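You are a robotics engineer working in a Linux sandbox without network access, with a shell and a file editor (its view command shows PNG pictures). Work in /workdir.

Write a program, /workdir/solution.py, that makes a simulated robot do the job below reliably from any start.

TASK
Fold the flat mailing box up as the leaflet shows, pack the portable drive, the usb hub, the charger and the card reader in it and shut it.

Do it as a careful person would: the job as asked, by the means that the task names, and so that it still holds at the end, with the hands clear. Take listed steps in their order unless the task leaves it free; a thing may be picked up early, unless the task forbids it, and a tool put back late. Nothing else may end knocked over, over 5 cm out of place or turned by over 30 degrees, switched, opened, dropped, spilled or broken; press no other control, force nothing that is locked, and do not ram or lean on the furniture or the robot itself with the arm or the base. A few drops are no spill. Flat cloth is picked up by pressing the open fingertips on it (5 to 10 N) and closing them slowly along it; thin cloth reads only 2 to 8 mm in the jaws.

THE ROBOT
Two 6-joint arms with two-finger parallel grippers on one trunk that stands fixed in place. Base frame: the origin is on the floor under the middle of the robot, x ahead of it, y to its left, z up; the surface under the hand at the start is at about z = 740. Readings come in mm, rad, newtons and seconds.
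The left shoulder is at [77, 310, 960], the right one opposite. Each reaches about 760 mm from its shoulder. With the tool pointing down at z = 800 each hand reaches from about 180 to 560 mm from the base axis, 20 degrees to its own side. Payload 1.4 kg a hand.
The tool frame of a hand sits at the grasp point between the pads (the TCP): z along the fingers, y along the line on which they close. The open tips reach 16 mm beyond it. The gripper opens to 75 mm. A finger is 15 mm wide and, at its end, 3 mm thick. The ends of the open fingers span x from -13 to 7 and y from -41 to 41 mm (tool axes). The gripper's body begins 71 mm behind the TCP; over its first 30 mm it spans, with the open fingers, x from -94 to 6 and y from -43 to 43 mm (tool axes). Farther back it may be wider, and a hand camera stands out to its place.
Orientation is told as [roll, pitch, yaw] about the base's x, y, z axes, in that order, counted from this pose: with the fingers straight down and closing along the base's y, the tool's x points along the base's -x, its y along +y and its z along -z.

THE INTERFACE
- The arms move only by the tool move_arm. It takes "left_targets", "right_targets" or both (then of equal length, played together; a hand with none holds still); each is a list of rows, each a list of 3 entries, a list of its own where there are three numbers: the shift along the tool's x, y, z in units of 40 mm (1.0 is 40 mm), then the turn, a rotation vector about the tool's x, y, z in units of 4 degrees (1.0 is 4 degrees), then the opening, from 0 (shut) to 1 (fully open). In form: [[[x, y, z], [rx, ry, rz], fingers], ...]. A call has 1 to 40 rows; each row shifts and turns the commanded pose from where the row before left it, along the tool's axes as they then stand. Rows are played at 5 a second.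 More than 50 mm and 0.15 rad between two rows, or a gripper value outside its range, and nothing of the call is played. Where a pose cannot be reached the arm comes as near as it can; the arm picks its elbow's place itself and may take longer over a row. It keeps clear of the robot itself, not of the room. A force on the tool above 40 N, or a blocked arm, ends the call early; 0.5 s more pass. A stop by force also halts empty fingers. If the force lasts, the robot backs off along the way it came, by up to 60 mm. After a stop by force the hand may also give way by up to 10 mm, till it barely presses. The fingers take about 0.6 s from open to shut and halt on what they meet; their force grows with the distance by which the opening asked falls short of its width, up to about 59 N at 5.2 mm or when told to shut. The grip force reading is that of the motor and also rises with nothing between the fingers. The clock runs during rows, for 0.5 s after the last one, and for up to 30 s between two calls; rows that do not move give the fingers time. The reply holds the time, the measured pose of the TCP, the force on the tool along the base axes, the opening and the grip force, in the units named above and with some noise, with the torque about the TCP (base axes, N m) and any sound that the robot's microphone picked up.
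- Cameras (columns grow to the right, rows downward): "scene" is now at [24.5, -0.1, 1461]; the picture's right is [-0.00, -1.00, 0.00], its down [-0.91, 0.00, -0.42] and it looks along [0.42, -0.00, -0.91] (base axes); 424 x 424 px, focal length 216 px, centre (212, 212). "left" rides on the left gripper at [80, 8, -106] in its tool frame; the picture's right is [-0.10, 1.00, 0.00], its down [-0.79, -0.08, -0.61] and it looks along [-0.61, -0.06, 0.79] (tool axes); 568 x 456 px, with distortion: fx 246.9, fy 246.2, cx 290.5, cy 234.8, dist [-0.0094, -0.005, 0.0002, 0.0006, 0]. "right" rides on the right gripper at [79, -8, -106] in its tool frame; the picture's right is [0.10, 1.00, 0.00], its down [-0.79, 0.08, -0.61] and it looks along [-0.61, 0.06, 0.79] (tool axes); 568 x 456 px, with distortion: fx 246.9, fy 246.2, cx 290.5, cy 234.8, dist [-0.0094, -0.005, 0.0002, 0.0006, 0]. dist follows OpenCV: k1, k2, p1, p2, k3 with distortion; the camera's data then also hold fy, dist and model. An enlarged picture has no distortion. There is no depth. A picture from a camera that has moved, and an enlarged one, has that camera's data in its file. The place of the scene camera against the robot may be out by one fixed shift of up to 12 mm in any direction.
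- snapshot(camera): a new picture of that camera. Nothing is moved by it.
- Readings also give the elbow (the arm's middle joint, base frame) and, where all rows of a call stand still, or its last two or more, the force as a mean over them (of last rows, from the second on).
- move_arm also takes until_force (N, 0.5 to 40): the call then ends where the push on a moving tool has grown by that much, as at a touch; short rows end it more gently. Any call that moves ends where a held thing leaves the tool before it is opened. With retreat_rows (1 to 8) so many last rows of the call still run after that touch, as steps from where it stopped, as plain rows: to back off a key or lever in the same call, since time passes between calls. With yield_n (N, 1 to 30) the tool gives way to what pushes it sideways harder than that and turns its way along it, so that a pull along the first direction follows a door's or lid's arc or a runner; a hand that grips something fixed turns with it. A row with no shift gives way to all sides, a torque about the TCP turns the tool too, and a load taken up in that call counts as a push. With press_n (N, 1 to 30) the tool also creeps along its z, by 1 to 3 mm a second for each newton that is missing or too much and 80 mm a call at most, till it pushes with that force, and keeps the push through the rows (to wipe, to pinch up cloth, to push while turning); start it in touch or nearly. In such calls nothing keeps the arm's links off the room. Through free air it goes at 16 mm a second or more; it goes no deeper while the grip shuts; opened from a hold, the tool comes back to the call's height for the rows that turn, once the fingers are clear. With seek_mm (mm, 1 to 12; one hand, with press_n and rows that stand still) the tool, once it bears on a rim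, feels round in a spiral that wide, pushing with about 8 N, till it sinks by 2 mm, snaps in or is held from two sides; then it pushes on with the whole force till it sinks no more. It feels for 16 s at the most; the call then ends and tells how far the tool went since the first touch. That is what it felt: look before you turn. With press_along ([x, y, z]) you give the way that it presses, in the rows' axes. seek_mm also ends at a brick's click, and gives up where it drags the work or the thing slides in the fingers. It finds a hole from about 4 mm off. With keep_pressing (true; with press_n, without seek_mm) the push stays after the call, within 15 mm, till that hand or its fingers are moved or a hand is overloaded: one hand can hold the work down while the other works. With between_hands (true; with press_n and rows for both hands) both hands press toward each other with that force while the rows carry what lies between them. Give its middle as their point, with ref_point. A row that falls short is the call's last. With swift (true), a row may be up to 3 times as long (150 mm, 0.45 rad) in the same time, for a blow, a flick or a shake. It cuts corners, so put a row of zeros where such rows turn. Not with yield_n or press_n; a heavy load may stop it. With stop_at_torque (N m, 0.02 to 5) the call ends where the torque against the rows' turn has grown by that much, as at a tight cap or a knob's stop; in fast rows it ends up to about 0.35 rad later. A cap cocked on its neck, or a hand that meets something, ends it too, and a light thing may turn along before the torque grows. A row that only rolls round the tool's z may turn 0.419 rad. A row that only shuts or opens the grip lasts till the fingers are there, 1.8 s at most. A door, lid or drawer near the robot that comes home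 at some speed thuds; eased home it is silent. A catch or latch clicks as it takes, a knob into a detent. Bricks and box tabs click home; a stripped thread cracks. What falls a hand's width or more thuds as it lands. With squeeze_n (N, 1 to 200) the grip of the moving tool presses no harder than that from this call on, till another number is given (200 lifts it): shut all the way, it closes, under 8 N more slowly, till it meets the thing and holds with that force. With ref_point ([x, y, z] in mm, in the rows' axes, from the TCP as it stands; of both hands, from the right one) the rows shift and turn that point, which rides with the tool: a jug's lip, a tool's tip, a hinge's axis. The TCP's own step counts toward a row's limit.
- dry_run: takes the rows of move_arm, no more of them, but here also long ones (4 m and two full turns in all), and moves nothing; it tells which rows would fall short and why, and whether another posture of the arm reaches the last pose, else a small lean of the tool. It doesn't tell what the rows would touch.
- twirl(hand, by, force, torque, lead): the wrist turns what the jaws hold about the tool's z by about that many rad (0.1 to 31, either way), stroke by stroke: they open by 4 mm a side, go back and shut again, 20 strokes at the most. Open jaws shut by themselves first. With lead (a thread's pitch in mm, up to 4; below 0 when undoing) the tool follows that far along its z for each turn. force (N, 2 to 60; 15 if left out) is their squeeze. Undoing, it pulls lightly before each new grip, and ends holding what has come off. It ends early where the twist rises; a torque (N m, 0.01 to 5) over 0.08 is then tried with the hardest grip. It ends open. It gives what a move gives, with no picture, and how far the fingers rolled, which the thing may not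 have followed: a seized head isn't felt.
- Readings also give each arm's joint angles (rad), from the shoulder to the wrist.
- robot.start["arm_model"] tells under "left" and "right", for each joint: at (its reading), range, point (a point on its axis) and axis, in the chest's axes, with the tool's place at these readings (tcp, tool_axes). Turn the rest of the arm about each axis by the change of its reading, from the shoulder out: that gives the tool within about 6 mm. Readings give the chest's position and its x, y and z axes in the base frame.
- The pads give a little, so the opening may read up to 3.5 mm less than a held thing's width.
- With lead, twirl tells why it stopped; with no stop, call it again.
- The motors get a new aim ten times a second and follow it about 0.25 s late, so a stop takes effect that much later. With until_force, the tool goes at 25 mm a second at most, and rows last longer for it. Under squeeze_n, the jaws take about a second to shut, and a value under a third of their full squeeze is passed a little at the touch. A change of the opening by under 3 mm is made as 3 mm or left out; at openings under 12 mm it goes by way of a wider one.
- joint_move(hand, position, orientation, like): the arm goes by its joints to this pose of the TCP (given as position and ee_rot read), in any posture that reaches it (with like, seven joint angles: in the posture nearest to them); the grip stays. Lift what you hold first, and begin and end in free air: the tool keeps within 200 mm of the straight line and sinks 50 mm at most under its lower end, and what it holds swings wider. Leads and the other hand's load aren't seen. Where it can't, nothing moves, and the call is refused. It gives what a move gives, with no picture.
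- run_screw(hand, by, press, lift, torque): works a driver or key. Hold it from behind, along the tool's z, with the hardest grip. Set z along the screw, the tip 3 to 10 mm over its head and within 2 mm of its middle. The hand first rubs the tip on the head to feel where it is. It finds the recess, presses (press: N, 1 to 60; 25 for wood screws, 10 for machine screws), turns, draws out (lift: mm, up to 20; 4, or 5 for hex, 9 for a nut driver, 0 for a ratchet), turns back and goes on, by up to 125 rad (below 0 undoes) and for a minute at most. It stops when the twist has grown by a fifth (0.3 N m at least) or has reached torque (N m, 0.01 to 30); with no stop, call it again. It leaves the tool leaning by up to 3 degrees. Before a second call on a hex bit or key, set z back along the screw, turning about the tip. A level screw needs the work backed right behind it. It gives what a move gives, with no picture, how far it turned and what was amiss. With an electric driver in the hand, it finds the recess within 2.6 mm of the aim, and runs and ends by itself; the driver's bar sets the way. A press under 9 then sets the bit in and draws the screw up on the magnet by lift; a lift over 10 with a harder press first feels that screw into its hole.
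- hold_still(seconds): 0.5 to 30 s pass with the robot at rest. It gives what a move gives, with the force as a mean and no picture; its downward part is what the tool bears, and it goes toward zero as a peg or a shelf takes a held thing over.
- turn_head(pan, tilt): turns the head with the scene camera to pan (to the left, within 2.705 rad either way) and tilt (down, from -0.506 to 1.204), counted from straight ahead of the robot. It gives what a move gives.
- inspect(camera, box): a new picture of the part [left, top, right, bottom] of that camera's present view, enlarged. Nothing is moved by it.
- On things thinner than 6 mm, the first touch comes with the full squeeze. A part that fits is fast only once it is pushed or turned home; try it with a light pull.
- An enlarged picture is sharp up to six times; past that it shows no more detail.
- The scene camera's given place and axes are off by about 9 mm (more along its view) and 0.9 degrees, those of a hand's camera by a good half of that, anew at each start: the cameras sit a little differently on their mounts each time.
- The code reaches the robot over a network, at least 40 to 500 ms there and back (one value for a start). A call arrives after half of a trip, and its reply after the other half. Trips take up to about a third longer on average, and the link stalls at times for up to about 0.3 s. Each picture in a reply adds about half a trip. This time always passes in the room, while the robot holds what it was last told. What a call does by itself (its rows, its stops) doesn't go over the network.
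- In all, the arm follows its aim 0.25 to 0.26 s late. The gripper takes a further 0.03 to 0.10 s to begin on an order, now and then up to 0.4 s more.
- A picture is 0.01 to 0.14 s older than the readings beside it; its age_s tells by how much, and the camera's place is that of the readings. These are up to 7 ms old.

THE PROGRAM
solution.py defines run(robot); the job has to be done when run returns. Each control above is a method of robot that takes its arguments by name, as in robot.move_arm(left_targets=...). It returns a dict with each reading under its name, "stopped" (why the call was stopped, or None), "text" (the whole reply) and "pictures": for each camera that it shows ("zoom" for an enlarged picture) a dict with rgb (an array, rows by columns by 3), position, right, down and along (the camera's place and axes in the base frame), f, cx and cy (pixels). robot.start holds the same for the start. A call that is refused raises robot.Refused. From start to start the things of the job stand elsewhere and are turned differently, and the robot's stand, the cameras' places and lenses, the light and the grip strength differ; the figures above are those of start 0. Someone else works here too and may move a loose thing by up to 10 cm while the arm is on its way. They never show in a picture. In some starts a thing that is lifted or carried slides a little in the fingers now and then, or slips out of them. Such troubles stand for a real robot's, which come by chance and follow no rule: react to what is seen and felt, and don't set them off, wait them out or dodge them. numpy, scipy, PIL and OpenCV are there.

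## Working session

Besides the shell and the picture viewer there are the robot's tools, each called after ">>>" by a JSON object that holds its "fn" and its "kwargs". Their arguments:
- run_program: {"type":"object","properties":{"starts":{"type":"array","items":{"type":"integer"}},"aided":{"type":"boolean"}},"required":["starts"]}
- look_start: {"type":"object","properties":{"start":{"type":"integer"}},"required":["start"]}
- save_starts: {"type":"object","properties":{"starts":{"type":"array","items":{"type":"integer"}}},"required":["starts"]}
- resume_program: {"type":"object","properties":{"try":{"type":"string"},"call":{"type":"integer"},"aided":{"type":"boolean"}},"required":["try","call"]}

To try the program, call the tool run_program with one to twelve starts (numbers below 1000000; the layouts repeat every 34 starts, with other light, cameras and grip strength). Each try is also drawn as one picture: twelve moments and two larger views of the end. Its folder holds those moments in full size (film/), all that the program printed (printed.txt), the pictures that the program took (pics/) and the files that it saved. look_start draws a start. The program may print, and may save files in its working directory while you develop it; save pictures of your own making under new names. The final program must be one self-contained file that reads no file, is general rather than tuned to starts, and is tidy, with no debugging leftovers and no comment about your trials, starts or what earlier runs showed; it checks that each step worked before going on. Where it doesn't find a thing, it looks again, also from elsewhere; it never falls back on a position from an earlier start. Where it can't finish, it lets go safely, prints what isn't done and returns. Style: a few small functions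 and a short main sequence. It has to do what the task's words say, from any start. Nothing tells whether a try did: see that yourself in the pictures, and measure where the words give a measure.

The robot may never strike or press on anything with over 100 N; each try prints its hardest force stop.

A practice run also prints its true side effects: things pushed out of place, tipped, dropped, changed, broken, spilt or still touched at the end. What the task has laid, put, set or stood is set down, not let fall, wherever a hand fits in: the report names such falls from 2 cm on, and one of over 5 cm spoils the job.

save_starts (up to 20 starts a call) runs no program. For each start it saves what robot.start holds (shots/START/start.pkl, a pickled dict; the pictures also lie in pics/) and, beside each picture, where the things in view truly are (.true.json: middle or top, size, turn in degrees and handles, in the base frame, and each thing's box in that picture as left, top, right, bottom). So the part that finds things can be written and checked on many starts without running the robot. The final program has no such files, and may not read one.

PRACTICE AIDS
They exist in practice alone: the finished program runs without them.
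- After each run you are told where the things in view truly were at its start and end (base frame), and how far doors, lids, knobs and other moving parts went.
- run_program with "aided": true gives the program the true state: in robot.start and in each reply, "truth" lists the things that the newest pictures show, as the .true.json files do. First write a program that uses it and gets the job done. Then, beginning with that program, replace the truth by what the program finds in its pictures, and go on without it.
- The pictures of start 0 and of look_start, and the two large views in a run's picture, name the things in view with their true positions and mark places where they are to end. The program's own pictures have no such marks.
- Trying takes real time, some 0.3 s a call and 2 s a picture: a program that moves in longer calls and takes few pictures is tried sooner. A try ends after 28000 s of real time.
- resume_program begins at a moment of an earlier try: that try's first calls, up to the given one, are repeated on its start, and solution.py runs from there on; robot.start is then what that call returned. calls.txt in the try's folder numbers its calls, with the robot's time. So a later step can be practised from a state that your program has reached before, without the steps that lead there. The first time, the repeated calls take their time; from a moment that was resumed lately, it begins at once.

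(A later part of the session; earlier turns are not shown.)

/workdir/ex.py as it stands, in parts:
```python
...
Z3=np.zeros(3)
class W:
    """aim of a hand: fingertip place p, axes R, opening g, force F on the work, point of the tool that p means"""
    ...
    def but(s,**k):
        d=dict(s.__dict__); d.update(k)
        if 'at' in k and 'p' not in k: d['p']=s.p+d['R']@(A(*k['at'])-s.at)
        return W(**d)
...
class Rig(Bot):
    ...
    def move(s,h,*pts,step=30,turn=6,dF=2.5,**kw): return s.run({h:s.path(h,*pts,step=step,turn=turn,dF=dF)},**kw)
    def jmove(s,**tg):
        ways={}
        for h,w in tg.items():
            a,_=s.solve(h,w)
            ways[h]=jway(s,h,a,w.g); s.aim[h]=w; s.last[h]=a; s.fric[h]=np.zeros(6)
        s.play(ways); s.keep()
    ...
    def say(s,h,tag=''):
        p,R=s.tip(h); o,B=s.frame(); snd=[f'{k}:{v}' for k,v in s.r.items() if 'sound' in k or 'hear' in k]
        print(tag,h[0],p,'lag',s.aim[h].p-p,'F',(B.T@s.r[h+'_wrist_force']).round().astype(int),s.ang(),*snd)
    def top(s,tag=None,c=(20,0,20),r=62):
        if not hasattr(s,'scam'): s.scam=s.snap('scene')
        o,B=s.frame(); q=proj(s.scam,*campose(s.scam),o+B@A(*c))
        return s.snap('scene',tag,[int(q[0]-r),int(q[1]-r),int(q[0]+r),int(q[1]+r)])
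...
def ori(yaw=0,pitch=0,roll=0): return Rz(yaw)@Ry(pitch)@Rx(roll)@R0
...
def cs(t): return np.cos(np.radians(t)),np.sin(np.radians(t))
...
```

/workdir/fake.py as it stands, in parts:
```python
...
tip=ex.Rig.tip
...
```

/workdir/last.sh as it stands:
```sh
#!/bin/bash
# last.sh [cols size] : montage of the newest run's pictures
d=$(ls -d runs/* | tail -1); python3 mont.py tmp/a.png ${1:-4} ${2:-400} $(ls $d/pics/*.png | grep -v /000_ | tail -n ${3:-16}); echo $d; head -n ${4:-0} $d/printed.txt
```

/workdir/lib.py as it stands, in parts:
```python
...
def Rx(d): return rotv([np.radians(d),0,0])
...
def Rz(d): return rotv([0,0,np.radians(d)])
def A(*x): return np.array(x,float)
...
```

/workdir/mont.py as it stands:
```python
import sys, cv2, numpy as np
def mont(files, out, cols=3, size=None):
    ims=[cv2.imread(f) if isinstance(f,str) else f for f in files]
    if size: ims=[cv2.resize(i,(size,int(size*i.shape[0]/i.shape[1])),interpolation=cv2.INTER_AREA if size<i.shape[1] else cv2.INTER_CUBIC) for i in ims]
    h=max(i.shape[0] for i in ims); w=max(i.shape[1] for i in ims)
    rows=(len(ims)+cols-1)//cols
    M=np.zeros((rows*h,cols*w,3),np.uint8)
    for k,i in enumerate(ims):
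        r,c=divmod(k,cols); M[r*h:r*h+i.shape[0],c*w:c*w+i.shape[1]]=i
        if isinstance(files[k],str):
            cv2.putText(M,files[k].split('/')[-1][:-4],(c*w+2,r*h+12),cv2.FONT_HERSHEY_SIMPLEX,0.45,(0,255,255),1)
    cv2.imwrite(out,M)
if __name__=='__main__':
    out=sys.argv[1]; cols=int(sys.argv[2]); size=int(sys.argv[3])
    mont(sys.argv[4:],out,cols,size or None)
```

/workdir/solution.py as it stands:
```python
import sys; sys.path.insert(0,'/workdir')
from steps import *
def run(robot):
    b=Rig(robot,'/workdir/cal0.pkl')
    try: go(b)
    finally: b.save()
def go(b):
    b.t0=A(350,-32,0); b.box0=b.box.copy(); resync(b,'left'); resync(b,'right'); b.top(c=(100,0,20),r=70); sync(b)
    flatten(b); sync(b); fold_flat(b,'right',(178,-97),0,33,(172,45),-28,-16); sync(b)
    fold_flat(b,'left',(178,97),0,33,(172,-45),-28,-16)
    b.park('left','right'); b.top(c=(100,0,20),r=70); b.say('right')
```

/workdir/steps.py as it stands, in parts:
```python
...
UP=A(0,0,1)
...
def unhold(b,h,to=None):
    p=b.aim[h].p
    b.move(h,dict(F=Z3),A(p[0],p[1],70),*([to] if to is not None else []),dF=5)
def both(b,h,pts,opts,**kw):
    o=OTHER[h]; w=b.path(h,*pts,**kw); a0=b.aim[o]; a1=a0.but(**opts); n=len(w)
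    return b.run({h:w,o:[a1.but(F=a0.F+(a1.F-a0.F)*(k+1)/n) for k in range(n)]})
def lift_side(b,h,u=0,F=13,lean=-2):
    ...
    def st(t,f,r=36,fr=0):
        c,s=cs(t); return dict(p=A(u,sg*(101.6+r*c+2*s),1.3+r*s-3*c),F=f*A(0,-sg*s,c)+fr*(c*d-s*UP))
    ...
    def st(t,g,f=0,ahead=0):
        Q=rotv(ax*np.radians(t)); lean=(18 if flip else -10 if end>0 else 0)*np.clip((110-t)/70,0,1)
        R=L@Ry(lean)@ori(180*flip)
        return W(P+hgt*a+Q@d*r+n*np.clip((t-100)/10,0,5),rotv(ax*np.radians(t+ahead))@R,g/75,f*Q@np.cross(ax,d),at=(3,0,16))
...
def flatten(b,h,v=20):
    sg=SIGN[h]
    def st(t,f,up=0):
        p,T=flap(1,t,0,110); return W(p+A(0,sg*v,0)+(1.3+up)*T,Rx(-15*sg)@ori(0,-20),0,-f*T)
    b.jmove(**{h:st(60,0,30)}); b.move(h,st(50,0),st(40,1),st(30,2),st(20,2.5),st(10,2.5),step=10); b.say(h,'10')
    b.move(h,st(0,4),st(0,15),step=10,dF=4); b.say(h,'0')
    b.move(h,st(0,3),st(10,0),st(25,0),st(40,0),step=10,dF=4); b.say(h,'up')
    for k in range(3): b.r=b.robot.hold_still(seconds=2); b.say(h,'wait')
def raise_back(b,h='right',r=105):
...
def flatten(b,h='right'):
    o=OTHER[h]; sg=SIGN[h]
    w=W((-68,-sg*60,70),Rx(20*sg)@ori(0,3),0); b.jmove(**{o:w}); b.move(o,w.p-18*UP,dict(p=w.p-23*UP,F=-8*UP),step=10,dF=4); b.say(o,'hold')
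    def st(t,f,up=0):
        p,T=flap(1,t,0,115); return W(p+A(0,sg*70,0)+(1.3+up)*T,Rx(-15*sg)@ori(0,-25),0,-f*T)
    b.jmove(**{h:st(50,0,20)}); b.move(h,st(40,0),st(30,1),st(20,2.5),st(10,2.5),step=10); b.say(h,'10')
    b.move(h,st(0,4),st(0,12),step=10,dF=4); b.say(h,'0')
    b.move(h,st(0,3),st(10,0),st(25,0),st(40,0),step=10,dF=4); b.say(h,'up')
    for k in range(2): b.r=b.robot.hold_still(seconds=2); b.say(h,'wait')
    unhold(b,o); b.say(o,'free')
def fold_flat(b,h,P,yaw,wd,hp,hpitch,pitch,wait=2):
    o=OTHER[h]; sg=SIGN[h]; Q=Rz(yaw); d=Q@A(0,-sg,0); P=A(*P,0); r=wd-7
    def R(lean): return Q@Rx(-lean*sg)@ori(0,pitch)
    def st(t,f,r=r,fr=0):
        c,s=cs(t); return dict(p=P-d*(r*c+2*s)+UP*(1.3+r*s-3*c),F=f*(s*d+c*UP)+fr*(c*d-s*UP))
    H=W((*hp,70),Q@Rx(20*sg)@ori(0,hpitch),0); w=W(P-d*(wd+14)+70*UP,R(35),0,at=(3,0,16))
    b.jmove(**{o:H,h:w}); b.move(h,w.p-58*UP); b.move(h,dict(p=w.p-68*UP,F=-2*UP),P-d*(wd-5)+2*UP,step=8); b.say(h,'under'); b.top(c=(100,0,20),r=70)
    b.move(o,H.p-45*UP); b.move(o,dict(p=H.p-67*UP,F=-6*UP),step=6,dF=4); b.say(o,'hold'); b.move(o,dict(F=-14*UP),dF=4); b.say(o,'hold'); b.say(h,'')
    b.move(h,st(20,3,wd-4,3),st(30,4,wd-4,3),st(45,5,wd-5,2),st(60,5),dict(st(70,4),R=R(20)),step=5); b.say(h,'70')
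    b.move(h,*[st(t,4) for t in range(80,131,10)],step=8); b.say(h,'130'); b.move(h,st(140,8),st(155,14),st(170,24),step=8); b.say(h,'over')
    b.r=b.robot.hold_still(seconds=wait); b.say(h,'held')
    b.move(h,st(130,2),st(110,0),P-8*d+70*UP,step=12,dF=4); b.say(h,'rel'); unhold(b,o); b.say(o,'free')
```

>>> {"fn": "resume_program", "kwargs": {"try": "runs/042_start0", "call": 219, "aided": true}}

```text
start 0: the program ran to its end; ended at 528 s after 41 calls; force stops 0; side effects: none; picture: runs/048_start0/film.png
truly, at the start (base frame, mm): flat mailing box middle [350.0, -32.0, 741.0], turned -90.0 degrees; portable drive middle [295.0, 263.0, 748.0], turned -107.0 degrees; flat mailing box inside top [352.0, -32.0, 743.0], turned -90.0 degrees; usb hub middle [529.0, 177.0, 749.0], turned -27.0 degrees; charger middle [278.0, -281.0, 750.0], turned 28.0 degrees; card reader middle [498.0, -258.0, 748.0], turned -143.0 degrees; key brush middle [245.0, 445.0, 781.0], turned -90.0 degrees; lens pen middle [245.0, 505.0, 773.0], turned -90.0 degrees; flat mailing box right side middle [350.0, -156.0, 741.0], turned to 0.0 degrees (shut 90.0, open 0.0); flat mailing box right front ear middle [253.0, -156.0, 741.0], turned to -0.0 degrees (shut 90.0, open 0.0); air bulb middle [245.0, 385.0, 784.0], turned -90.0 degrees; flat mailing box front wall middle [256.0, -32.0, 741.0], turned to -0.0 degrees (shut 90.0, open 0.0); flat mailing box wall top middle [230.0, -32.0, 741.0], turned to -0.0 degrees (shut 90.0, open 0.0); flat mailing box inner wall middle [205.0, -32.0, 741.0], turned to 0.0 degrees (shut 90.0, open 0.0); flat mailing box right back ear middle [444.0, -156.0, 741.0], turned to 0.0 degrees (shut 90.0, open 0.0); flat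 mailing box back wall middle [445.0, -32.0, 741.0], turned to -0.0 degrees (shut 90.0, open 0.0)
truly, at the end (base frame, mm): flat mailing box middle [353.0, -29.0, 741.0], turned -93.0 degrees; portable drive middle [295.0, 263.0, 748.0], turned -107.0 degrees; flat mailing box inside top [355.0, -29.0, 743.0], turned -93.0 degrees; usb hub middle [529.0, 177.0, 749.0], turned -27.0 degrees; charger middle [278.0, -281.0, 750.0], turned 28.0 degrees; card reader middle [498.0, -258.0, 748.0], turned -143.0 degrees; key brush middle [245.0, 445.0, 781.0], turned -90.0 degrees; air bulb middle [245.0, 385.0, 784.0], turned -90.0 degrees; lens pen middle [245.0, 505.0, 773.0], turned -90.0 degrees; purple cloth middle [446.0, 296.0, 760.0], its own corners [[392.0, 222.0, 742.0], [460.0, 269.0, 741.0], [571.0, 291.0, 741.0], [341.0, 377.0, 741.0]], 31% lying open; kit tray middle [426.0, 540.0, 753.0], turned -90.0 degrees; flat mailing box right side middle [348.0, -131.0, 764.0], turned to 89.4 degrees (shut 90.0, open 0.0); flat mailing box right front ear middle [282.0, -99.0, 764.0], turned to 89.6 degrees (shut 90.0, open 0.0); flat mailing box right back ear middle [417.0, -109.0, 764.0], turned to 91.9 degrees (shut 90.0, open 0.0); flat mailing box left side middle [358.0, 71.0, 764.0], turned to 91.6 degrees (shut 90.0, open 0.0); flat mailing box wall top middle [285.0, -26.0, 786.0], turned to 91.9 degrees (shut 90.0, open 0.0)
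truly, parts that move: flat mailing box right side turns from 90 (shut) to 0 (open) degrees: 0 at the start, 0 to 89.4 on the way, 89.4 at the end; flat mailing box right front ear turns from 90 (shut) to 0 (open) degrees: -0 at the start, -0 to 89.6 on the way, 89.6 at the end; flat mailing box front wall turns from 90 (shut) to 0 (open) degrees: -0 at the start, -0 to 89.4 on the way, 89.4 at the end; flat mailing box wall top turns from 90 (shut) to 0 (open) degrees: -0 at the start, -0 to 91.9 on the way, 91.9 at the end; flat mailing box inner wall turns from 90 (shut) to 0 (open) degrees: 0 at the start, 0 to 87.2 on the way, 87.2 at the end; flat mailing box right back ear turns from 90 (shut) to 0 (open) degrees: 0 at the start, 0 to 92 on the way, 91.9 at the end; flat mailing box back wall turns from 90 (shut) to 0 (open) degrees: -0 at the start, -0 to 33.6 on the way, 9.5 at the end; flat mailing box right lid wing turns from 90 (shut) to 0 (open) degrees: 1.4 at the start, 0.3 to 1.4 on the way, 0.4 at the end
 y-3 t0
under r [ 172.3 -142.     2.2] lag [ 5.7 17.  -0.2] F [-4 -7  7] BW=6 LBE=92 LS=92 RBE=92 RLW=1 RS=89 WT=92 | 353,-30,741 y-3 t0
hold l [160.7  47.9   4.2] lag [11.3 -2.9 -1.2] F [-4  3 13] BW=8 IW=87 LBE=92 LS=92 RBE=92 RLW=1 RS=89 | 352,-30,751 y-3 t7
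hold l [159.3  49.3   4.1] lag [12.7 -4.3 -1.1] F [-5  3 20] BW=8 IW=87 LBE=92 LS=92 RBE=92 RLW=1 RS=89 | 352,-30,751 y-3 t8
 r [ 172.4 -142.     1.9] lag [ 5.6 17.   0.1] F [-2 -6  8] BW=8 IW=87 LBE=92 LS=92 RBE=92 RLW=1 RS=89 | 352,-30,751 y-3 t8
70 r [178.5 -83.2  35.3] lag [ -0.5 -24.5 -10.6] F [-2  0  0] BW=8 IW=87 LBE=92 LS=92 RBE=92 RS=89 | 352,-30,751 y-3 t8
130 r [170.4 -68.4  19.5] lag [  7.6 -13.4   3.7] F [0 0 0] BW=8 IW=87 LBE=92 LS=92 RBE=92 RS=89 | 353,-30,751 y-3 t8
over r [159.2 -63.1  -0.2] lag [18.8 -8.7  8.9] F [-1 -3 23] BW=8 IW=87 LBE=92 LS=92 RBE=92 RS=89 | 353,-30,751 y-3 t8
held r [159.1 -63.1  -0.2] lag [18.9 -8.7  8.9] F [ 0 -3 23] BW=8 IW=87 LBE=92 LS=92 RBE=92 RS=89 | 353,-30,751 y-3 t8
rel r [ 176.3 -105.9   68.5] lag [1.7 0.9 1.5] F [ 0 -1  0] BW=8 IW=87 LBE=92 LS=92 RBE=92 RS=89 | 353,-30,751 y-3 t8
free l [172.3  44.5  74.2] lag [-0.3  0.5 -4.2] F [ 2 -2 -1] BW=9 LBE=92 LS=92 RBE=92 RS=89 WT=92 | 353,-30,741 y-3 t0
under l [174.1 142.1   1.1] lag [  3.9 -17.1   0.9] F [-4  5  7] BW=9 LBE=92 LS=92 RBE=92 RS=89 | 353,-30,741 y-3 t0
hold r [162.2 -50.1   4.7] lag [ 9.8  5.1 -1.7] F [-4 -4 12] BW=9 LBE=92 LS=92 RBE=92 RS=89 | 353,-30,752 y-3 t9
hold r [160.7 -50.8   3. ] lag [11.3  5.8 -0. ] F [-4 -2 19] BW=9 LBE=92 LS=92 RBE=92 RS=89 | 353,-30,752 y-3 t9
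 l [175.4 140.4   1. ] lag [  2.6 -15.4   1. ] F [-2  4  6] BW=9 LBE=92 LS=92 RBE=92 RS=89 | 353,-30,752 y-3 t9
70 l [181.1  79.6  40.4] lag [ -3.1  28.2 -15.7] F [ 0 -1  0] BW=9 LBE=92 LS=92 RBE=92 RFE=90 RS=89 | 353,-30,752 y-3 t9
130 l [172.3  65.1  17.2] lag [ 5.7 16.8  5.9] F [-4  1  0] BW=9 LBE=92 LS=92 RBE=92 RFE=90 RS=89 | 353,-30,752 y-3 t9
over l [161.6  60.3   2.3] lag [16.4 11.4  6.5] F [-5  5 26] BW=9 LBE=92 LS=92 RBE=92 RFE=90 RS=89 | 353,-30,752 y-3 t9
held l [161.6  60.2   2.3] lag [16.4 11.5  6.4] F [-5  5 24] BW=9 LBE=92 LS=92 RBE=92 RFE=90 RS=89 | 353,-30,752 y-3 t9
rel l [178.  104.2  67.1] lag [0.  0.8 2.9] F [-2  1  0] BW=9 LBE=92 LS=92 RBE=92 RFE=90 RS=89 | 353,-30,752 y-3 t9
free r [172.5 -44.3  72.6] lag [-0.5 -0.7 -2.6] F [ 0 -1  0] BW=10 LBE=92 LS=92 RBE=92 RFE=90 RS=89 | 353,-29,741 y-3 t0
 r [ -79.8 -364.3  229.5] lag [0. 0. 0.] F [0 0 0] LS=92 RBE=92 RFE=90 RS=89 WT=92 | 353,-29,741 y-3 t0
```

```bash
cd /workdir; head -12 runs/048_start0/printed.txt | cut -c1-170; ./last.sh 2 600 3
```

```text
resync left [0.  0.3 0. ] [-0.2 -0.1  0.2]
resync right [ 0.3  0.2 -0.1] [ 0.  -0.   0.1]
hold l [-68.3  63.3  48.1] lag [ 0.3 -3.3 -1.1] F [ 0  3 12] BW=33 FW=89 IW=87 LBE=92 LS=92 RBE=92 RFE=90 RS=89 WT=92 | 353,-29,741 y-3 t0
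10 r [181.  -73.6  17.3] lag [3.7 3.6 5.2] F [-2 -1  1] BW=7 FW=89 IW=87 LBE=92 LS=92 L=-2 RBE=92 RLW=1 WT=92 | 353,-29,741 y-3 t0
0 r [178.3 -73.6   3.6] lag [ 8.3  3.6 -1. ] F [-3 -2 16] FW=89 IW=87 LBE=92 LS=92 RBE=92 RLW=1 WT=92 | 353,-29,741 y-3 t0
up r [157.9 -70.2  75.5] lag [1.  0.2 0.7] F [ 2  0 -1] BW=6 FW=89 IW=87 LBE=92 LS=92 RBE=92 RFE=90 RLW=1 WT=92 | 353,-29,741 y-3 t0
wait r [157.8 -70.2  75.3] lag [1.1 0.2 0.9] F [ 2  0 -1] BW=6 FW=89 IW=87 LBE=92 LS=92 RBE=92 RFE=90 RLW=1 WT=92 | 353,-29,741 y-3 t0
wait r [157.7 -70.1  75.4] lag [1.2 0.1 0.8] F [ 1  1 -1] BW=6 FW=89 IW=87 LBE=92 LS=92 RBE=92 RFE=90 RLW=1 WT=92 | 353,-29,741 y-3 t0
free l [-66.6  60.6  70.4] lag [-1.4 -0.6 -0.4] F [ 1  0 -2] BW=6 FW=89 IW=87 LBE=92 LS=92 RBE=92 RLW=1 WT=92 | 353,-30,741 y-3 t0
under r [ 172.3 -142.     2.2] lag [ 5.7 17.  -0.2] F [-4 -7  7] BW=6 LBE=92 LS=92 RBE=92 RLW=1 RS=89 WT=92 | 353,-30,741 y-3 t0
hold l [160.7  47.9   4.2] lag [11.3 -2.9 -1.2] F [-4  3 13] BW=8 IW=87 LBE=92 LS=92 RBE=92 RLW=1 RS=89 | 352,-30,751 y-3 t7
hold l [159.3  49.3   4.1] lag [12.7 -4.3 -1.1] F [-5  3 20] BW=8 IW=87 LBE=92 LS=92 RBE=92 RLW=1 RS=89 | 352,-30,751 y-3 t8
runs/048_start0
```

View /workdir/tmp/a.png

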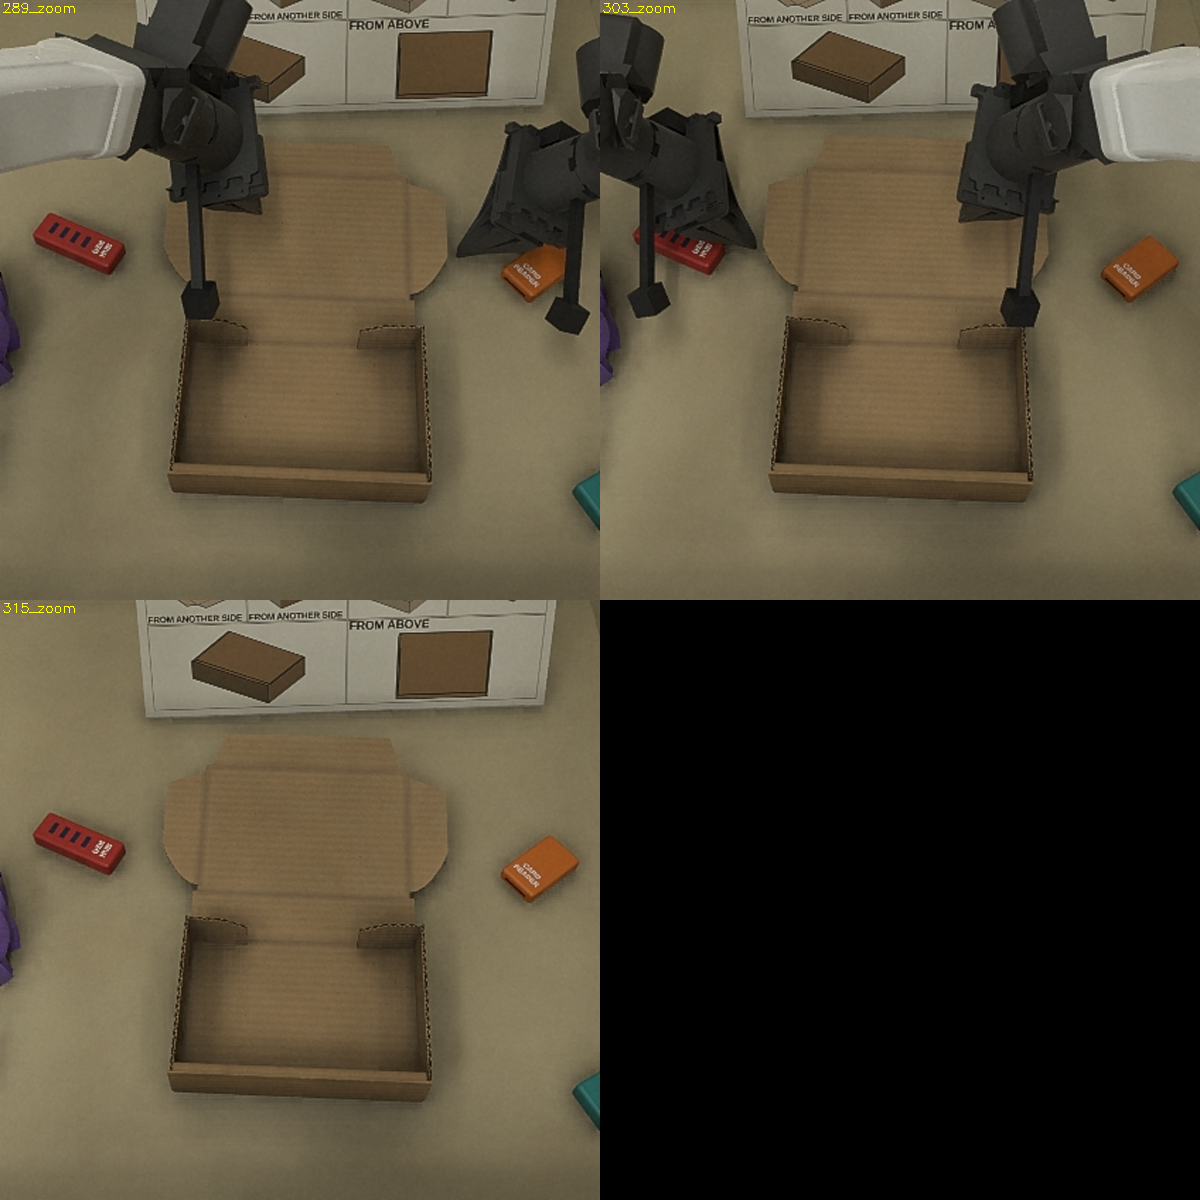

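```bash
cd /workdir; python3 - <<'E'
s=open('steps.py').read()
i=s.index("    H=W((*hp,70),Q@Rx(20*sg)"); j=s.index("    b.move(h,*[st(t,4) for t in range(80,131,10)],step=8); b.say(h,'130')")
s=s[:i]+'''    H=W((*hp,70),Q@Rx(20*sg)@ori(0,hpitch),0); w=W(P-d*(wd+12)+70*UP,R(45),0,at=(3,0,16))
    b.jmove(**{o:H,h:w}); b.move(h,w.p-50*UP); b.move(h,w.p-63*UP,P-d*(wd-5)+7*UP,step=8); b.say(h,'under'); b.top(c=(100,0,20),r=70)
    b.move(h,dict(p=P-d*(wd-8)+16*UP,F=1.5*d+1.5*UP),step=4); b.say(h,'up')
    b.move(o,H.p-35*UP); both(b,o,[dict(p=H.p-67*UP,F=-8*UP)],st(30,4,wd-6,3),step=5,dF=4); b.say(o,'hold'); b.move(o,dict(F=-14*UP),dF=4); b.say(o,'hold'); b.say(h,'')
    b.move(h,st(45,5,wd-6,2),st(60,5),dict(st(70,4),R=R(20)),step=5); b.say(h,'70')
'''+s[j:]
s=s.replace("b.move(h,st(0,4),st(0,12),step=10,dF=4); b.say(h,'0')","b.move(h,st(4,3),step=10,dF=4); b.say(h,'0')").replace("b.move(h,st(0,3),st(10,0),st(25,0),st(40,0),step=10,dF=4); b.say(h,'up')\n    for k in range(2): b.r=b.robot.hold_still(seconds=2); b.say(h,'wait')","b.move(h,st(10,0),st(25,0),st(40,0),step=15,dF=4); b.say(h,'up')")
s=s.replace("return b.run({h:w,o:[a1.but(F=a0.F+(a1.F-a0.F)*(k+1)/n) for k in range(n)]})","return b.run({h:w,o:[a1.but(p=a0.p+(a1.p-a0.p)*(k+1)/n,F=a0.F+(a1.F-a0.F)*(k+1)/n) for k in range(n)]})")
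open('steps.py','w').write(s)
E
sed -i 's/(178,/(190,/g; s/,33,(172/,34,(180/g' solution.py; python3 fake.py
```

```text
ok 69.6
```

>>> {"fn": "resume_program", "kwargs": {"try": "runs/042_start0", "call": 219, "aided": true}}

```text
start 0: the program ran to its end; ended at 524 s after 41 calls; force stops 0; side effects: none; picture: runs/049_start0/film.png
truly, at the start (base frame, mm): flat mailing box middle [350.0, -32.0, 741.0], turned -90.0 degrees; portable drive middle [295.0, 263.0, 748.0], turned -107.0 degrees; flat mailing box inside top [352.0, -32.0, 743.0], turned -90.0 degrees; usb hub middle [529.0, 177.0, 749.0], turned -27.0 degrees; charger middle [278.0, -281.0, 750.0], turned 28.0 degrees; card reader middle [498.0, -258.0, 748.0], turned -143.0 degrees; key brush middle [245.0, 445.0, 781.0], turned -90.0 degrees; lens pen middle [245.0, 505.0, 773.0], turned -90.0 degrees; flat mailing box right side middle [350.0, -156.0, 741.0], turned to 0.0 degrees (shut 90.0, open 0.0); flat mailing box right front ear middle [253.0, -156.0, 741.0], turned to -0.0 degrees (shut 90.0, open 0.0); air bulb middle [245.0, 385.0, 784.0], turned -90.0 degrees; flat mailing box front wall middle [256.0, -32.0, 741.0], turned to -0.0 degrees (shut 90.0, open 0.0); flat mailing box wall top middle [230.0, -32.0, 741.0], turned to -0.0 degrees (shut 90.0, open 0.0); flat mailing box inner wall middle [205.0, -32.0, 741.0], turned to 0.0 degrees (shut 90.0, open 0.0); flat mailing box right back ear middle [444.0, -156.0, 741.0], turned to 0.0 degrees (shut 90.0, open 0.0); flat mailing box back wall middle [445.0, -32.0, 741.0], turned to -0.0 degrees (shut 90.0, open 0.0)
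truly, at the end (base frame, mm): flat mailing box middle [338.0, -27.0, 741.0], turned -93.0 degrees; portable drive middle [295.0, 263.0, 748.0], turned -107.0 degrees; flat mailing box inside top [340.0, -27.0, 743.0], turned -93.0 degrees; usb hub middle [531.0, 176.0, 749.0], turned -25.0 degrees; charger middle [278.0, -281.0, 750.0], turned 28.0 degrees; card reader middle [498.0, -258.0, 748.0], turned -143.0 degrees; key brush middle [245.0, 445.0, 781.0], turned -90.0 degrees; air bulb middle [245.0, 385.0, 784.0], turned -90.0 degrees; lens pen middle [245.0, 505.0, 773.0], turned -90.0 degrees; purple cloth middle [446.0, 296.0, 760.0], its own corners [[392.0, 222.0, 742.0], [460.0, 269.0, 741.0], [571.0, 291.0, 741.0], [341.0, 377.0, 741.0]], 31% lying open; kit tray middle [426.0, 540.0, 753.0], turned -90.0 degrees; flat mailing box right side middle [333.0, -129.0, 764.0], turned to 89.4 degrees (shut 90.0, open 0.0); flat mailing box right front ear middle [266.0, -97.0, 764.0], turned to 89.6 degrees (shut 90.0, open 0.0); flat mailing box right back ear middle [402.0, -106.0, 764.0], turned to 91.8 degrees (shut 90.0, open 0.0); flat mailing box left side middle [342.0, 74.0, 764.0], turned to 91.6 degrees (shut 90.0, open 0.0); flat mailing box right lid wing middle [514.0, -148.0, 774.0], turned to 17.9 degrees (shut 90.0, open 0.0)
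truly, parts that move: flat mailing box right side turns from 90 (shut) to 0 (open) degrees: 0 at the start, 0 to 89.4 on the way, 89.4 at the end; flat mailing box right front ear turns from 90 (shut) to 0 (open) degrees: -0 at the start, -0 to 89.6 on the way, 89.6 at the end; flat mailing box front wall turns from 90 (shut) to 0 (open) degrees: -0 at the start, -0 to 89.4 on the way, 89.4 at the end; flat mailing box wall top turns from 90 (shut) to 0 (open) degrees: -0 at the start, -0 to 91.9 on the way, 91.9 at the end; flat mailing box inner wall turns from 90 (shut) to 0 (open) degrees: 0 at the start, 0 to 87.3 on the way, 87.3 at the end; flat mailing box right back ear turns from 90 (shut) to 0 (open) degrees: 0 at the start, 0 to 92 on the way, 91.8 at the end; flat mailing box back wall turns from 90 (shut) to 0 (open) degrees: -0 at the start, -0 to 33.6 on the way, 14 at the end; flat mailing box right lid wing turns from 90 (shut) to 0 (open) degrees: 1.4 at the start, 1.4 to 39.7 on the way, 17.9 at the end
29 RS=89 | 347,-24,758 y0 t14
 r [ 187.6 -111.5   14. ] lag [  2.4 -10.8  -1.3] F [ 1 -2 -2] BW=14 IW=87 LBE=92 LLW=2 LS=92 RBE=92 RLW=29 RS=89 | 347,-24,758 y0 t14
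70 r [ 188.2 -109.2   20.3] lag [1.8 1.1 5.4] F [ 0 -4 -2] BW=14 IW=87 LBE=92 LLW=2 LS=92 RBE=92 RLW=40 RS=89 | 347,-24,758 y0 t14
130 r [ 187.7 -110.2   15.9] lag [ 2.3 29.   8. ] F [-1 -8  3] BW=14 IW=87 LBE=92 LLW=2 LS=92 RBE=92 RLW=33 RS=89 | 347,-24,758 y0 t14
over r [ 184.8 -116.2   -2.1] lag [ 5.2 45.4 11. ] F [ -1 -10  25] BW=14 IW=87 LBE=92 LLW=2 LS=92 RBE=92 RLW=10 RS=89 | 347,-23,758 y0 t14
held r [ 184.7 -116.1   -2.2] lag [ 5.3 45.3 11.1] F [ -1 -11  27] BW=14 IW=87 LBE=92 LLW=2 LS=92 RBE=92 RLW=10 RS=89 | 347,-23,758 y0 t14
rel r [ 188.7 -105.2   69.5] lag [1.3 0.2 0.5] F [ 2  0 -1] BW=14 IW=87 LBE=92 LLW=2 LS=92 RBE=92 RLW=18 RS=89 | 347,-23,758 y0 t14
free l [181.5  43.6  71.5] lag [-1.5  1.4 -1.5] F [ 1 -1 -1] BW=14 LBE=92 LLW=2 LS=92 RBE=92 RLW=18 RS=89 WT=92 | 346,-24,741 y0 t0
under l [191.3 125.3   8. ] lag [-1.3  0.7 -1. ] F [-1  0  0] BW=14 LBE=92 LLW=2 LS=92 RBE=92 RLW=18 RS=89 | 346,-24,741 y0 t0
up l [190.7 115.8  21.9] lag [-0.7  7.2 -5.9] F [0 0 0] BW=19 LBE=92 LLW=2 LS=92 RBE=92 RLW=18 RS=89 | 346,-27,743 y-1 t1
hold r [171.3 -49.8   9.2] lag [ 8.7  4.8 -6.2] F [-4 -3 16] BW=13 LBE=92 LLW=15 LS=92 RBE=92 RLW=18 RS=89 | 339,-29,767 y-3 t14
hold r [169.9 -50.5   2.9] lag [10.1  5.5  0.1] F [-3 -3 19] BW=13 LBE=92 LLW=41 LS=92 RBE=92 RLW=18 RS=89 | 339,-28,758 y-3 t13
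 l [189.5 109.5  17. ] lag [ 0.5 12.8 -4.3] F [ 1  3 -2] BW=13 LBE=92 LLW=41 LS=92 RBE=92 RLW=18 RS=89 | 339,-28,758 y-3 t13
70 l [191.3 103.9  24.2] lag [-1.3  4.3  1.5] F [ 0  3 -1] BW=13 LBE=92 LLW=55 LS=92 RBE=92 RLW=18 RS=89 | 339,-28,758 y-3 t14
130 l [192.   99.9  25.5] lag [ -2.  -18.7  -1.6] F [-2  8  6] BW=13 LBE=92 LLW=61 LS=92 RBE=92 RLW=18 RS=89 | 339,-28,758 y-3 t14
over l [187.   86.1   1. ] lag [  3.  -15.3   8. ] F [-4  8 24] BW=13 IW=87 LBE=92 LLW=88 LS=92 RBE=92 RLW=18 RS=89 | 339,-28,758 y-3 t13
held l [186.7  86.2   0.9] lag [  3.3 -15.4   8.1] F [-3  8 26] BW=13 IW=87 LBE=92 LLW=88 LS=92 RBE=92 RLW=18 RS=89 | 339,-28,758 y-3 t13
rel l [190.9 105.7  68.6] lag [-0.9 -0.7  1.4] F [-2  1 -1] BW=13 LBE=92 LLW=49 LS=92 RBE=92 RLW=18 RS=89 | 339,-28,758 y-3 t13
free r [182.6 -44.4  72.3] lag [-2.6 -0.6 -2.3] F [ 1  0 -1] BW=14 LBE=92 LLW=49 LS=92 RBE=92 RLW=18 RS=89 | 338,-27,741 y-3 t0
 r [ -91.9 -365.1  231.7] lag [0. 0. 0.] F [1 1 0] LS=92 RBE=92 RFE=90 RLW=18 RS=89 | 338,-27,741 y-3 t0
```

```bash
cd /workdir; head -13 runs/049_start0/printed.txt | cut -c1-170; ./last.sh 2 600 3
```

```text
resync left [0.  0.3 0. ] [-0.2 -0.1  0.2]
resync right [ 0.3  0.2 -0.1] [ 0.  -0.   0.1]
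hold l [-68.8  62.9  48.2] lag [ 0.8 -2.9 -1.2] F [-1  2 12] BW=33 FW=89 IW=87 LBE=92 LS=92 RBE=92 RFE=90 RS=89 WT=92 | 353,-29,741 y-3 t0
10 r [180.7 -73.9  17. ] lag [3.9 3.9 5.6] F [-1 -1  0] BW=7 FW=89 IW=87 LBE=92 LS=92 L=-2 RBE=92 RLW=1 WT=92 | 353,-29,741 y-3 t0
0 r [180.4 -74.1   6.5] lag [5.8 4.1 4.1] F [-1  0  3] FW=89 IW=87 LBE=92 LS=92 L=-1 RBE=92 RLW=1 WT=92 | 353,-29,741 y-3 t0
up r [157.8 -71.7  75.3] lag [1.  1.7 1. ] F [ 2  0 -1] BW=8 FW=89 IW=87 LBE=92 LS=92 L=-1 RBE=92 RFE=90 RLW=1 WT=92 | 353,-29,741 y-3 t0
free l [-67.5  60.2  70.1] lag [-0.5 -0.2 -0.1] F [ 0  0 -1] BW=8 FW=89 IW=87 LBE=92 LS=92 L=-1 RBE=92 RLW=1 WT=92 | 353,-29,741 y-3 t0
under r [ 187.7 -126.7    5.6] lag [2.3 0.7 1.4] F [-1 -1  1] BW=8 LBE=92 LS=92 L=-1 RBE=92 RLW=1 RS=89 WT=92 | 353,-29,741 y-3 t0
up r [ 188.1 -116.    21.6] lag [ 1.9 -7.  -5.6] F [ 2  0 -1] BW=16 LBE=92 LS=92 L=-1 RBE=92 RLW=1 RS=89 WT=92 | 351,-25,741 y-1 t0
hold l [171.6  48.1   7.4] lag [ 8.4 -3.1 -4.4] F [-6  4 14] BW=14 IW=87 LBE=92 LLW=3 LS=92 RBE=92 RLW=15 RS=89 | 347,-23,764 y0 t14
hold l [170.3  49.3   3.8] lag [ 9.7 -4.3 -0.8] F [-5  4 21] BW=14 IW=87 LBE=92 LLW=2 LS=92 RBE=92 RLW=29 RS=89 | 347,-24,758 y0 t14
 r [ 187.6 -111.5   14. ] lag [  2.4 -10.8  -1.3] F [ 1 -2 -2] BW=14 IW=87 LBE=92 LLW=2 LS=92 RBE=92 RLW=29 RS=89 | 347,-24,758 y0 t14
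70 r [ 188.2 -109.2   20.3] lag [1.8 1.1 5.4] F [ 0 -4 -2] BW=14 IW=87 LBE=92 LLW=2 LS=92 RBE=92 RLW=40 RS=89 | 347,-24,758 y0 t14
runs/049_start0
```

View /workdir/tmp/a.png

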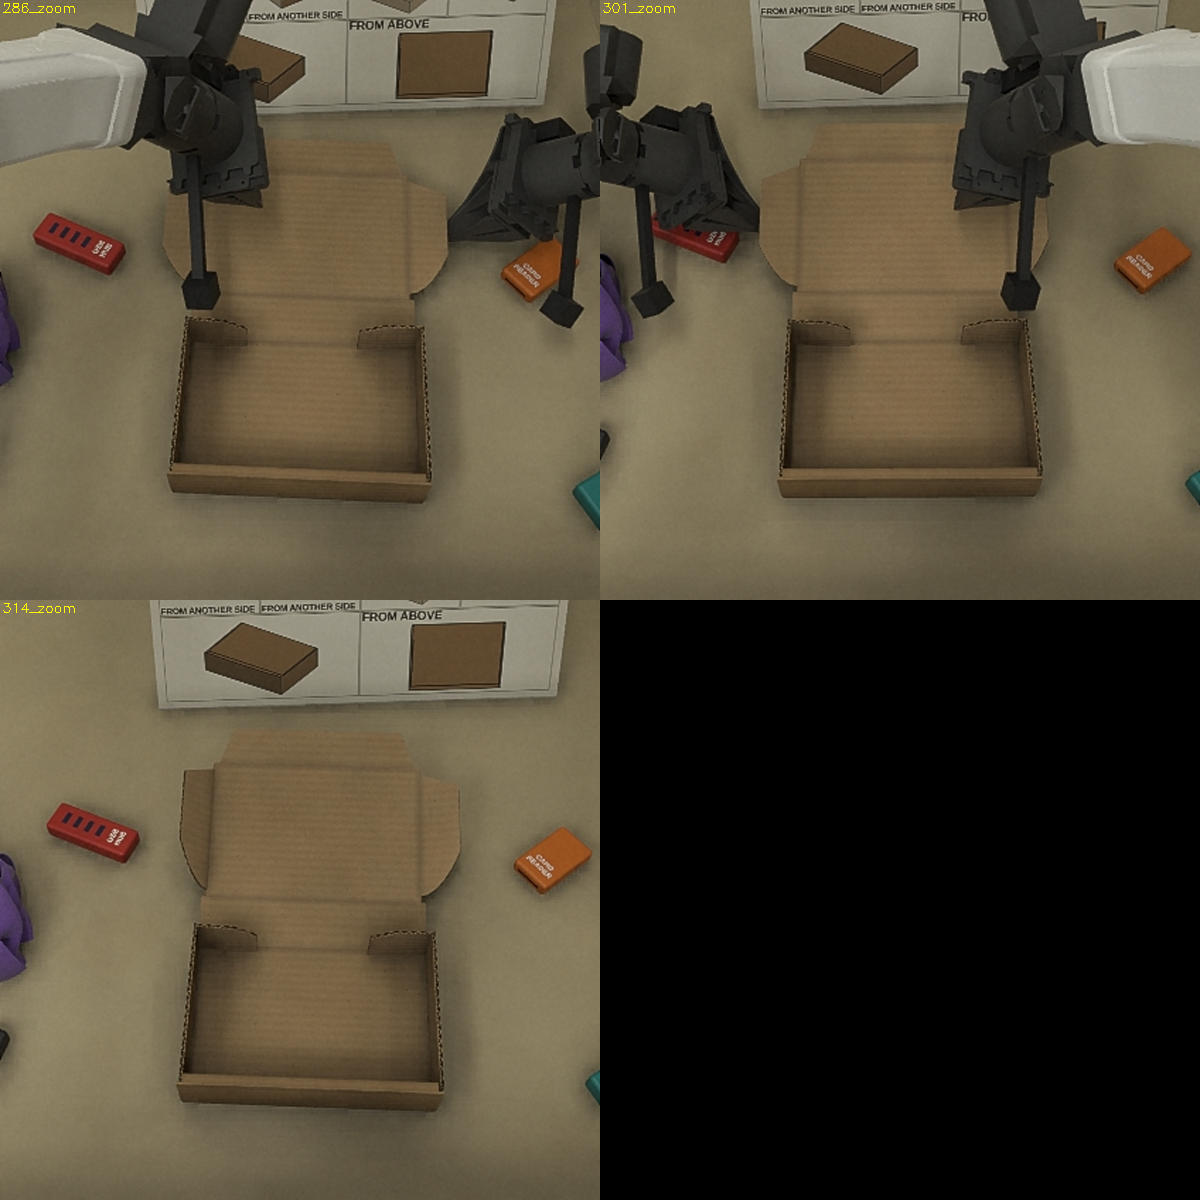

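```bash
cd /workdir; python3 - <<'E'
s=open('steps.py').read()
i=s.index("def fold_flat")
s=s[:i]+'''def sweep(b,h,P,d,r,lean,f,end=140,ahead=16):
    """drive the tip round the hinge through P, from outside (0) over the top toward d"""
    goal=None
    for k in range(18):
        e=b.tip(h)[0]-P; th=np.degrees(np.arctan2(e[2],-e@d)); b.say(h,f'th{th:.0f} r{np.hypot(e[2],e@d):.0f} f{f:.1f}')
        if th>end: return
        if goal: f=np.clip(f+(goal-th-4)*0.15,3,14)
        goal=th+ahead; c,s=cs(goal); c2,s2=cs(max(th+ahead/2,45))
        b.move(h,dict(p=P+r*(s*UP-c*d),F=f*(s2*d+c2*UP),R=lean(goal)),step=6,dF=4)
def fold_flat(b,h,P,yaw,wd,hp,hpitch,pitch,wait=2,f=6):
    o=OTHER[h]; sg=SIGN[h]; Q=Rz(yaw); d=Q@A(0,-sg,0); P=A(*P,0); r=wd-8
    def R(t): return Q@Rx(-np.interp(t,[40,110],[45,20])*sg)@ori(0,pitch)
    H=W((*hp,70),Q@Rx(20*sg)@ori(0,hpitch),0); w=W(P-d*(wd+12)+70*UP,R(0),0,at=(3,0,16))
    b.jmove(**{o:H,h:w}); b.move(h,w.p-50*UP); b.move(h,w.p-63*UP,P-d*(wd-5)+7*UP,step=8); b.say(h,'under')
    b.move(h,dict(p=P-d*(wd-7)+11*UP),step=4); b.say(h,'up')
    b.move(o,H.p-40*UP); both(b,o,[dict(p=H.p-67*UP,F=-5*UP)],dict(F=2*d+2*UP),step=5,dF=4); b.say(o,'hold'); b.move(o,dict(F=-15*UP),dF=4); b.say(o,'hold')
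    sweep(b,h,P+1.3*UP,d,r+1,R,f)
    b.move(h,dict(p=P+r*d+6*UP,F=-22*UP),step=4,dF=3); b.say(h,'over')
    b.r=b.robot.hold_still(seconds=wait); b.say(h,'held')
    b.move(h,dict(p=P+(r-4)*d+18*UP,F=-3*UP),dict(p=P+8*d+32*UP,F=Z3),P-8*d+70*UP,step=12,dF=5); b.say(h,'rel'); unhold(b,o); b.say(o,'free')
'''
open('steps.py','w').write(s)
E
python3 fake.py
```

```text
ok 77.60000000000004
```

>>> {"fn": "resume_program", "kwargs": {"try": "runs/042_start0", "call": 219, "aided": true}}

```text
start 0: the program ran to its end; ended at 536 s after 58 calls; force stops 0; side effects: none; picture: runs/050_start0/film.png
truly, at the start (base frame, mm): flat mailing box middle [350.0, -32.0, 741.0], turned -90.0 degrees; portable drive middle [295.0, 263.0, 748.0], turned -107.0 degrees; flat mailing box inside top [352.0, -32.0, 743.0], turned -90.0 degrees; usb hub middle [529.0, 177.0, 749.0], turned -27.0 degrees; charger middle [278.0, -281.0, 750.0], turned 28.0 degrees; card reader middle [498.0, -258.0, 748.0], turned -143.0 degrees; key brush middle [245.0, 445.0, 781.0], turned -90.0 degrees; lens pen middle [245.0, 505.0, 773.0], turned -90.0 degrees; flat mailing box right side middle [350.0, -156.0, 741.0], turned to 0.0 degrees (shut 90.0, open 0.0); flat mailing box right front ear middle [253.0, -156.0, 741.0], turned to -0.0 degrees (shut 90.0, open 0.0); air bulb middle [245.0, 385.0, 784.0], turned -90.0 degrees; flat mailing box front wall middle [256.0, -32.0, 741.0], turned to -0.0 degrees (shut 90.0, open 0.0); flat mailing box wall top middle [230.0, -32.0, 741.0], turned to -0.0 degrees (shut 90.0, open 0.0); flat mailing box inner wall middle [205.0, -32.0, 741.0], turned to 0.0 degrees (shut 90.0, open 0.0); flat mailing box right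 back ear middle [444.0, -156.0, 741.0], turned to 0.0 degrees (shut 90.0, open 0.0); flat mailing box back wall middle [445.0, -32.0, 741.0], turned to -0.0 degrees (shut 90.0, open 0.0)
truly, at the end (base frame, mm): flat mailing box middle [347.0, -28.0, 741.0], turned -92.0 degrees; portable drive middle [295.0, 263.0, 748.0], turned -107.0 degrees; flat mailing box inside top [349.0, -28.0, 743.0], turned -92.0 degrees; usb hub middle [529.0, 177.0, 749.0], turned -27.0 degrees; charger middle [278.0, -281.0, 750.0], turned 28.0 degrees; card reader middle [498.0, -258.0, 748.0], turned -143.0 degrees; key brush middle [245.0, 445.0, 781.0], turned -90.0 degrees; air bulb middle [245.0, 385.0, 784.0], turned -90.0 degrees; lens pen middle [245.0, 505.0, 773.0], turned -90.0 degrees; purple cloth middle [446.0, 296.0, 760.0], its own corners [[392.0, 222.0, 742.0], [460.0, 269.0, 741.0], [571.0, 291.0, 741.0], [341.0, 377.0, 741.0]], 31% lying open; kit tray middle [426.0, 540.0, 753.0], turned -90.0 degrees; flat mailing box right side middle [343.0, -130.0, 764.0], turned to 89.4 degrees (shut 90.0, open 0.0); flat mailing box right front ear middle [276.0, -99.0, 764.0], turned to 89.6 degrees (shut 90.0, open 0.0); flat mailing box right back ear middle [411.0, -108.0, 764.0], turned to 91.9 degrees (shut 90.0, open 0.0); flat mailing box left side middle [352.0, 72.0, 764.0], turned to 91.6 degrees (shut 90.0, open 0.0); flat mailing box wall top middle [279.0, -25.0, 786.0], turned to 91.8 degrees (shut 90.0, open 0.0)
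truly, parts that move: flat mailing box right side turns from 90 (shut) to 0 (open) degrees: 0 at the start, 0 to 89.4 on the way, 89.4 at the end; flat mailing box right front ear turns from 90 (shut) to 0 (open) degrees: -0 at the start, -0 to 89.6 on the way, 89.6 at the end; flat mailing box front wall turns from 90 (shut) to 0 (open) degrees: -0 at the start, -0 to 89.4 on the way, 89.4 at the end; flat mailing box wall top turns from 90 (shut) to 0 (open) degrees: -0 at the start, -0 to 91.9 on the way, 91.8 at the end; flat mailing box inner wall turns from 90 (shut) to 0 (open) degrees: 0 at the start, 0 to 87.2 on the way, 87.2 at the end; flat mailing box right back ear turns from 90 (shut) to 0 (open) degrees: 0 at the start, 0 to 92 on the way, 91.9 at the end; flat mailing box back wall turns from 90 (shut) to 0 (open) degrees: -0 at the start, -0 to 33.6 on the way, 12.8 at the end; flat mailing box right lid wing turns from 90 (shut) to 0 (open) degrees: 1.4 at the start, 1.3 to 172 on the way, 99.8 at the end
88.2 117.   15.2] lag [1.8 3.  0.3] F [ 1  3 -4] BW=12 LBE=92 LLW=40 LS=92 RBE=92 RLW=100 RS=89 | 348,-29,757 y-3 t12
th59 r25 f4.9 l [188.7 109.8  22.9] lag [ 1.3  4.3 -0.7] F [ 3  3 -5] BW=12 LBE=92 LLW=56 LS=92 RBE=92 RLW=100 RS=89 | 348,-29,757 y-3 t12
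th58 r24 f3.0 l [189.2 109.8  22. ] lag [ 0.8 -6.   5.4] F [-1  6  1] BW=12 LBE=92 LLW=57 LS=92 RBE=92 RLW=100 RS=89 | 348,-29,757 y-3 t12
th69 r25 f5.0 l [189.  105.9  24.6] lag [ 1.  -1.6  2.7] F [ 2  3 -2] BW=12 LBE=92 LLW=64 LS=92 RBE=92 RLW=100 RS=89 | 348,-29,757 y-3 t12
th85 r25 f5.2 l [190.1  99.3  26.1] lag [-0.1 -0.   2.1] F [-1  6  2] BW=12 LBE=92 LLW=75 LS=92 RBE=92 RFE=90 RLW=100 RS=89 | 348,-29,757 y-3 t12
th99 r27 f4.7 l [191.9  92.6  28. ] lag [-1.9 -0.6 -0.1] F [1 6 2] BW=12 LBE=92 LLW=87 LS=92 RBE=92 RFE=90 RLW=100 RS=89 | 348,-29,757 y-3 t12
th110 r20 f4.2 l [188.6  90.1  19.8] lag [ 1.4 -4.7  5.9] F [-1  5  1] BW=12 LBE=92 LLW=95 LS=92 RBE=92 RFE=90 RLW=100 RS=89 | 348,-29,757 y-3 t12
th115 r23 f4.4 l [195.3  87.4  21.7] lag [-5.3 -6.4  1.4] F [-1  5  2] BW=12 LBE=92 LLW=95 LS=92 RBE=92 RFE=90 RLW=100 RS=89 | 348,-29,757 y-3 t12
th120 r20 f5.5 l [195.3  87.1  18.8] lag [-5.3 -7.9  2.9] F [-1  6  2] BW=12 LBE=92 LLW=96 LS=92 RBE=92 RFE=90 RLW=100 RS=89 | 348,-29,757 y-3 t12
th122 r20 f6.6 l [195.1  86.6  18.1] lag [-5.1 -8.9  2.1] F [-1  7  4] BW=12 LBE=92 LLW=96 LS=92 RBE=92 RFE=90 RLW=100 RS=89 | 348,-29,757 y-3 t12
th128 r20 f8.1 l [195.   84.7  16.8] lag [-5.  -7.7  2.6] F [2 6 4] BW=12 LBE=92 LLW=102 LS=92 RBE=92 RFE=90 RLW=100 RS=89 | 348,-29,757 y-3 t12
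th139 r15 f8.9 l [195.4  85.6  11.2] lag [ -5.4 -10.6   5.8] F [3 8 7] BW=12 LBE=92 LLW=106 LS=92 RBE=92 RFE=90 RLW=100 RS=89 | 348,-29,756 y-3 t12
th178 r8 f9.1 l [193.9  88.7   1.6] lag [ -3.9 -16.1  11.2] F [0 7 6] BW=12 LBE=92 LLW=88 LS=92 RBE=92 RFE=90 RLW=100 RS=89 | 348,-29,757 y-3 t12
over l [188.6  93.7   0.8] lag [  1.4 -22.7   5.2] F [-3  4 26] BW=12 LBE=92 LLW=89 LS=92 RBE=92 RFE=90 RLW=100 RS=89 | 348,-29,757 y-3 t12
held l [188.5  93.6   0.7] lag [  1.5 -22.6   5.3] F [-4  5 26] BW=12 LBE=92 LLW=88 LS=92 RBE=92 RFE=90 RLW=100 RS=89 | 348,-29,757 y-3 t12
rel l [191.8 105.6  70.4] lag [-1.8 -0.6 -0.4] F [ 4 -1 -1] BW=12 LBE=92 LLW=56 LS=92 RBE=92 RFE=90 RLW=100 RS=89 | 348,-29,757 y-3 t12
free r [180.2 -45.   72.3] lag [-0.2  0.  -2.3] F [ 0  0 -1] BW=13 LBE=92 LLW=56 LS=92 RBE=92 RLW=100 RS=89 | 347,-28,741 y-2 t0
 r [ -83.  -365.1  230.7] lag [0. 0. 0.] F [1 0 0] LS=92 RBE=92 RFE=90 RS=89 WT=92 | 347,-28,741 y-2 t0
```

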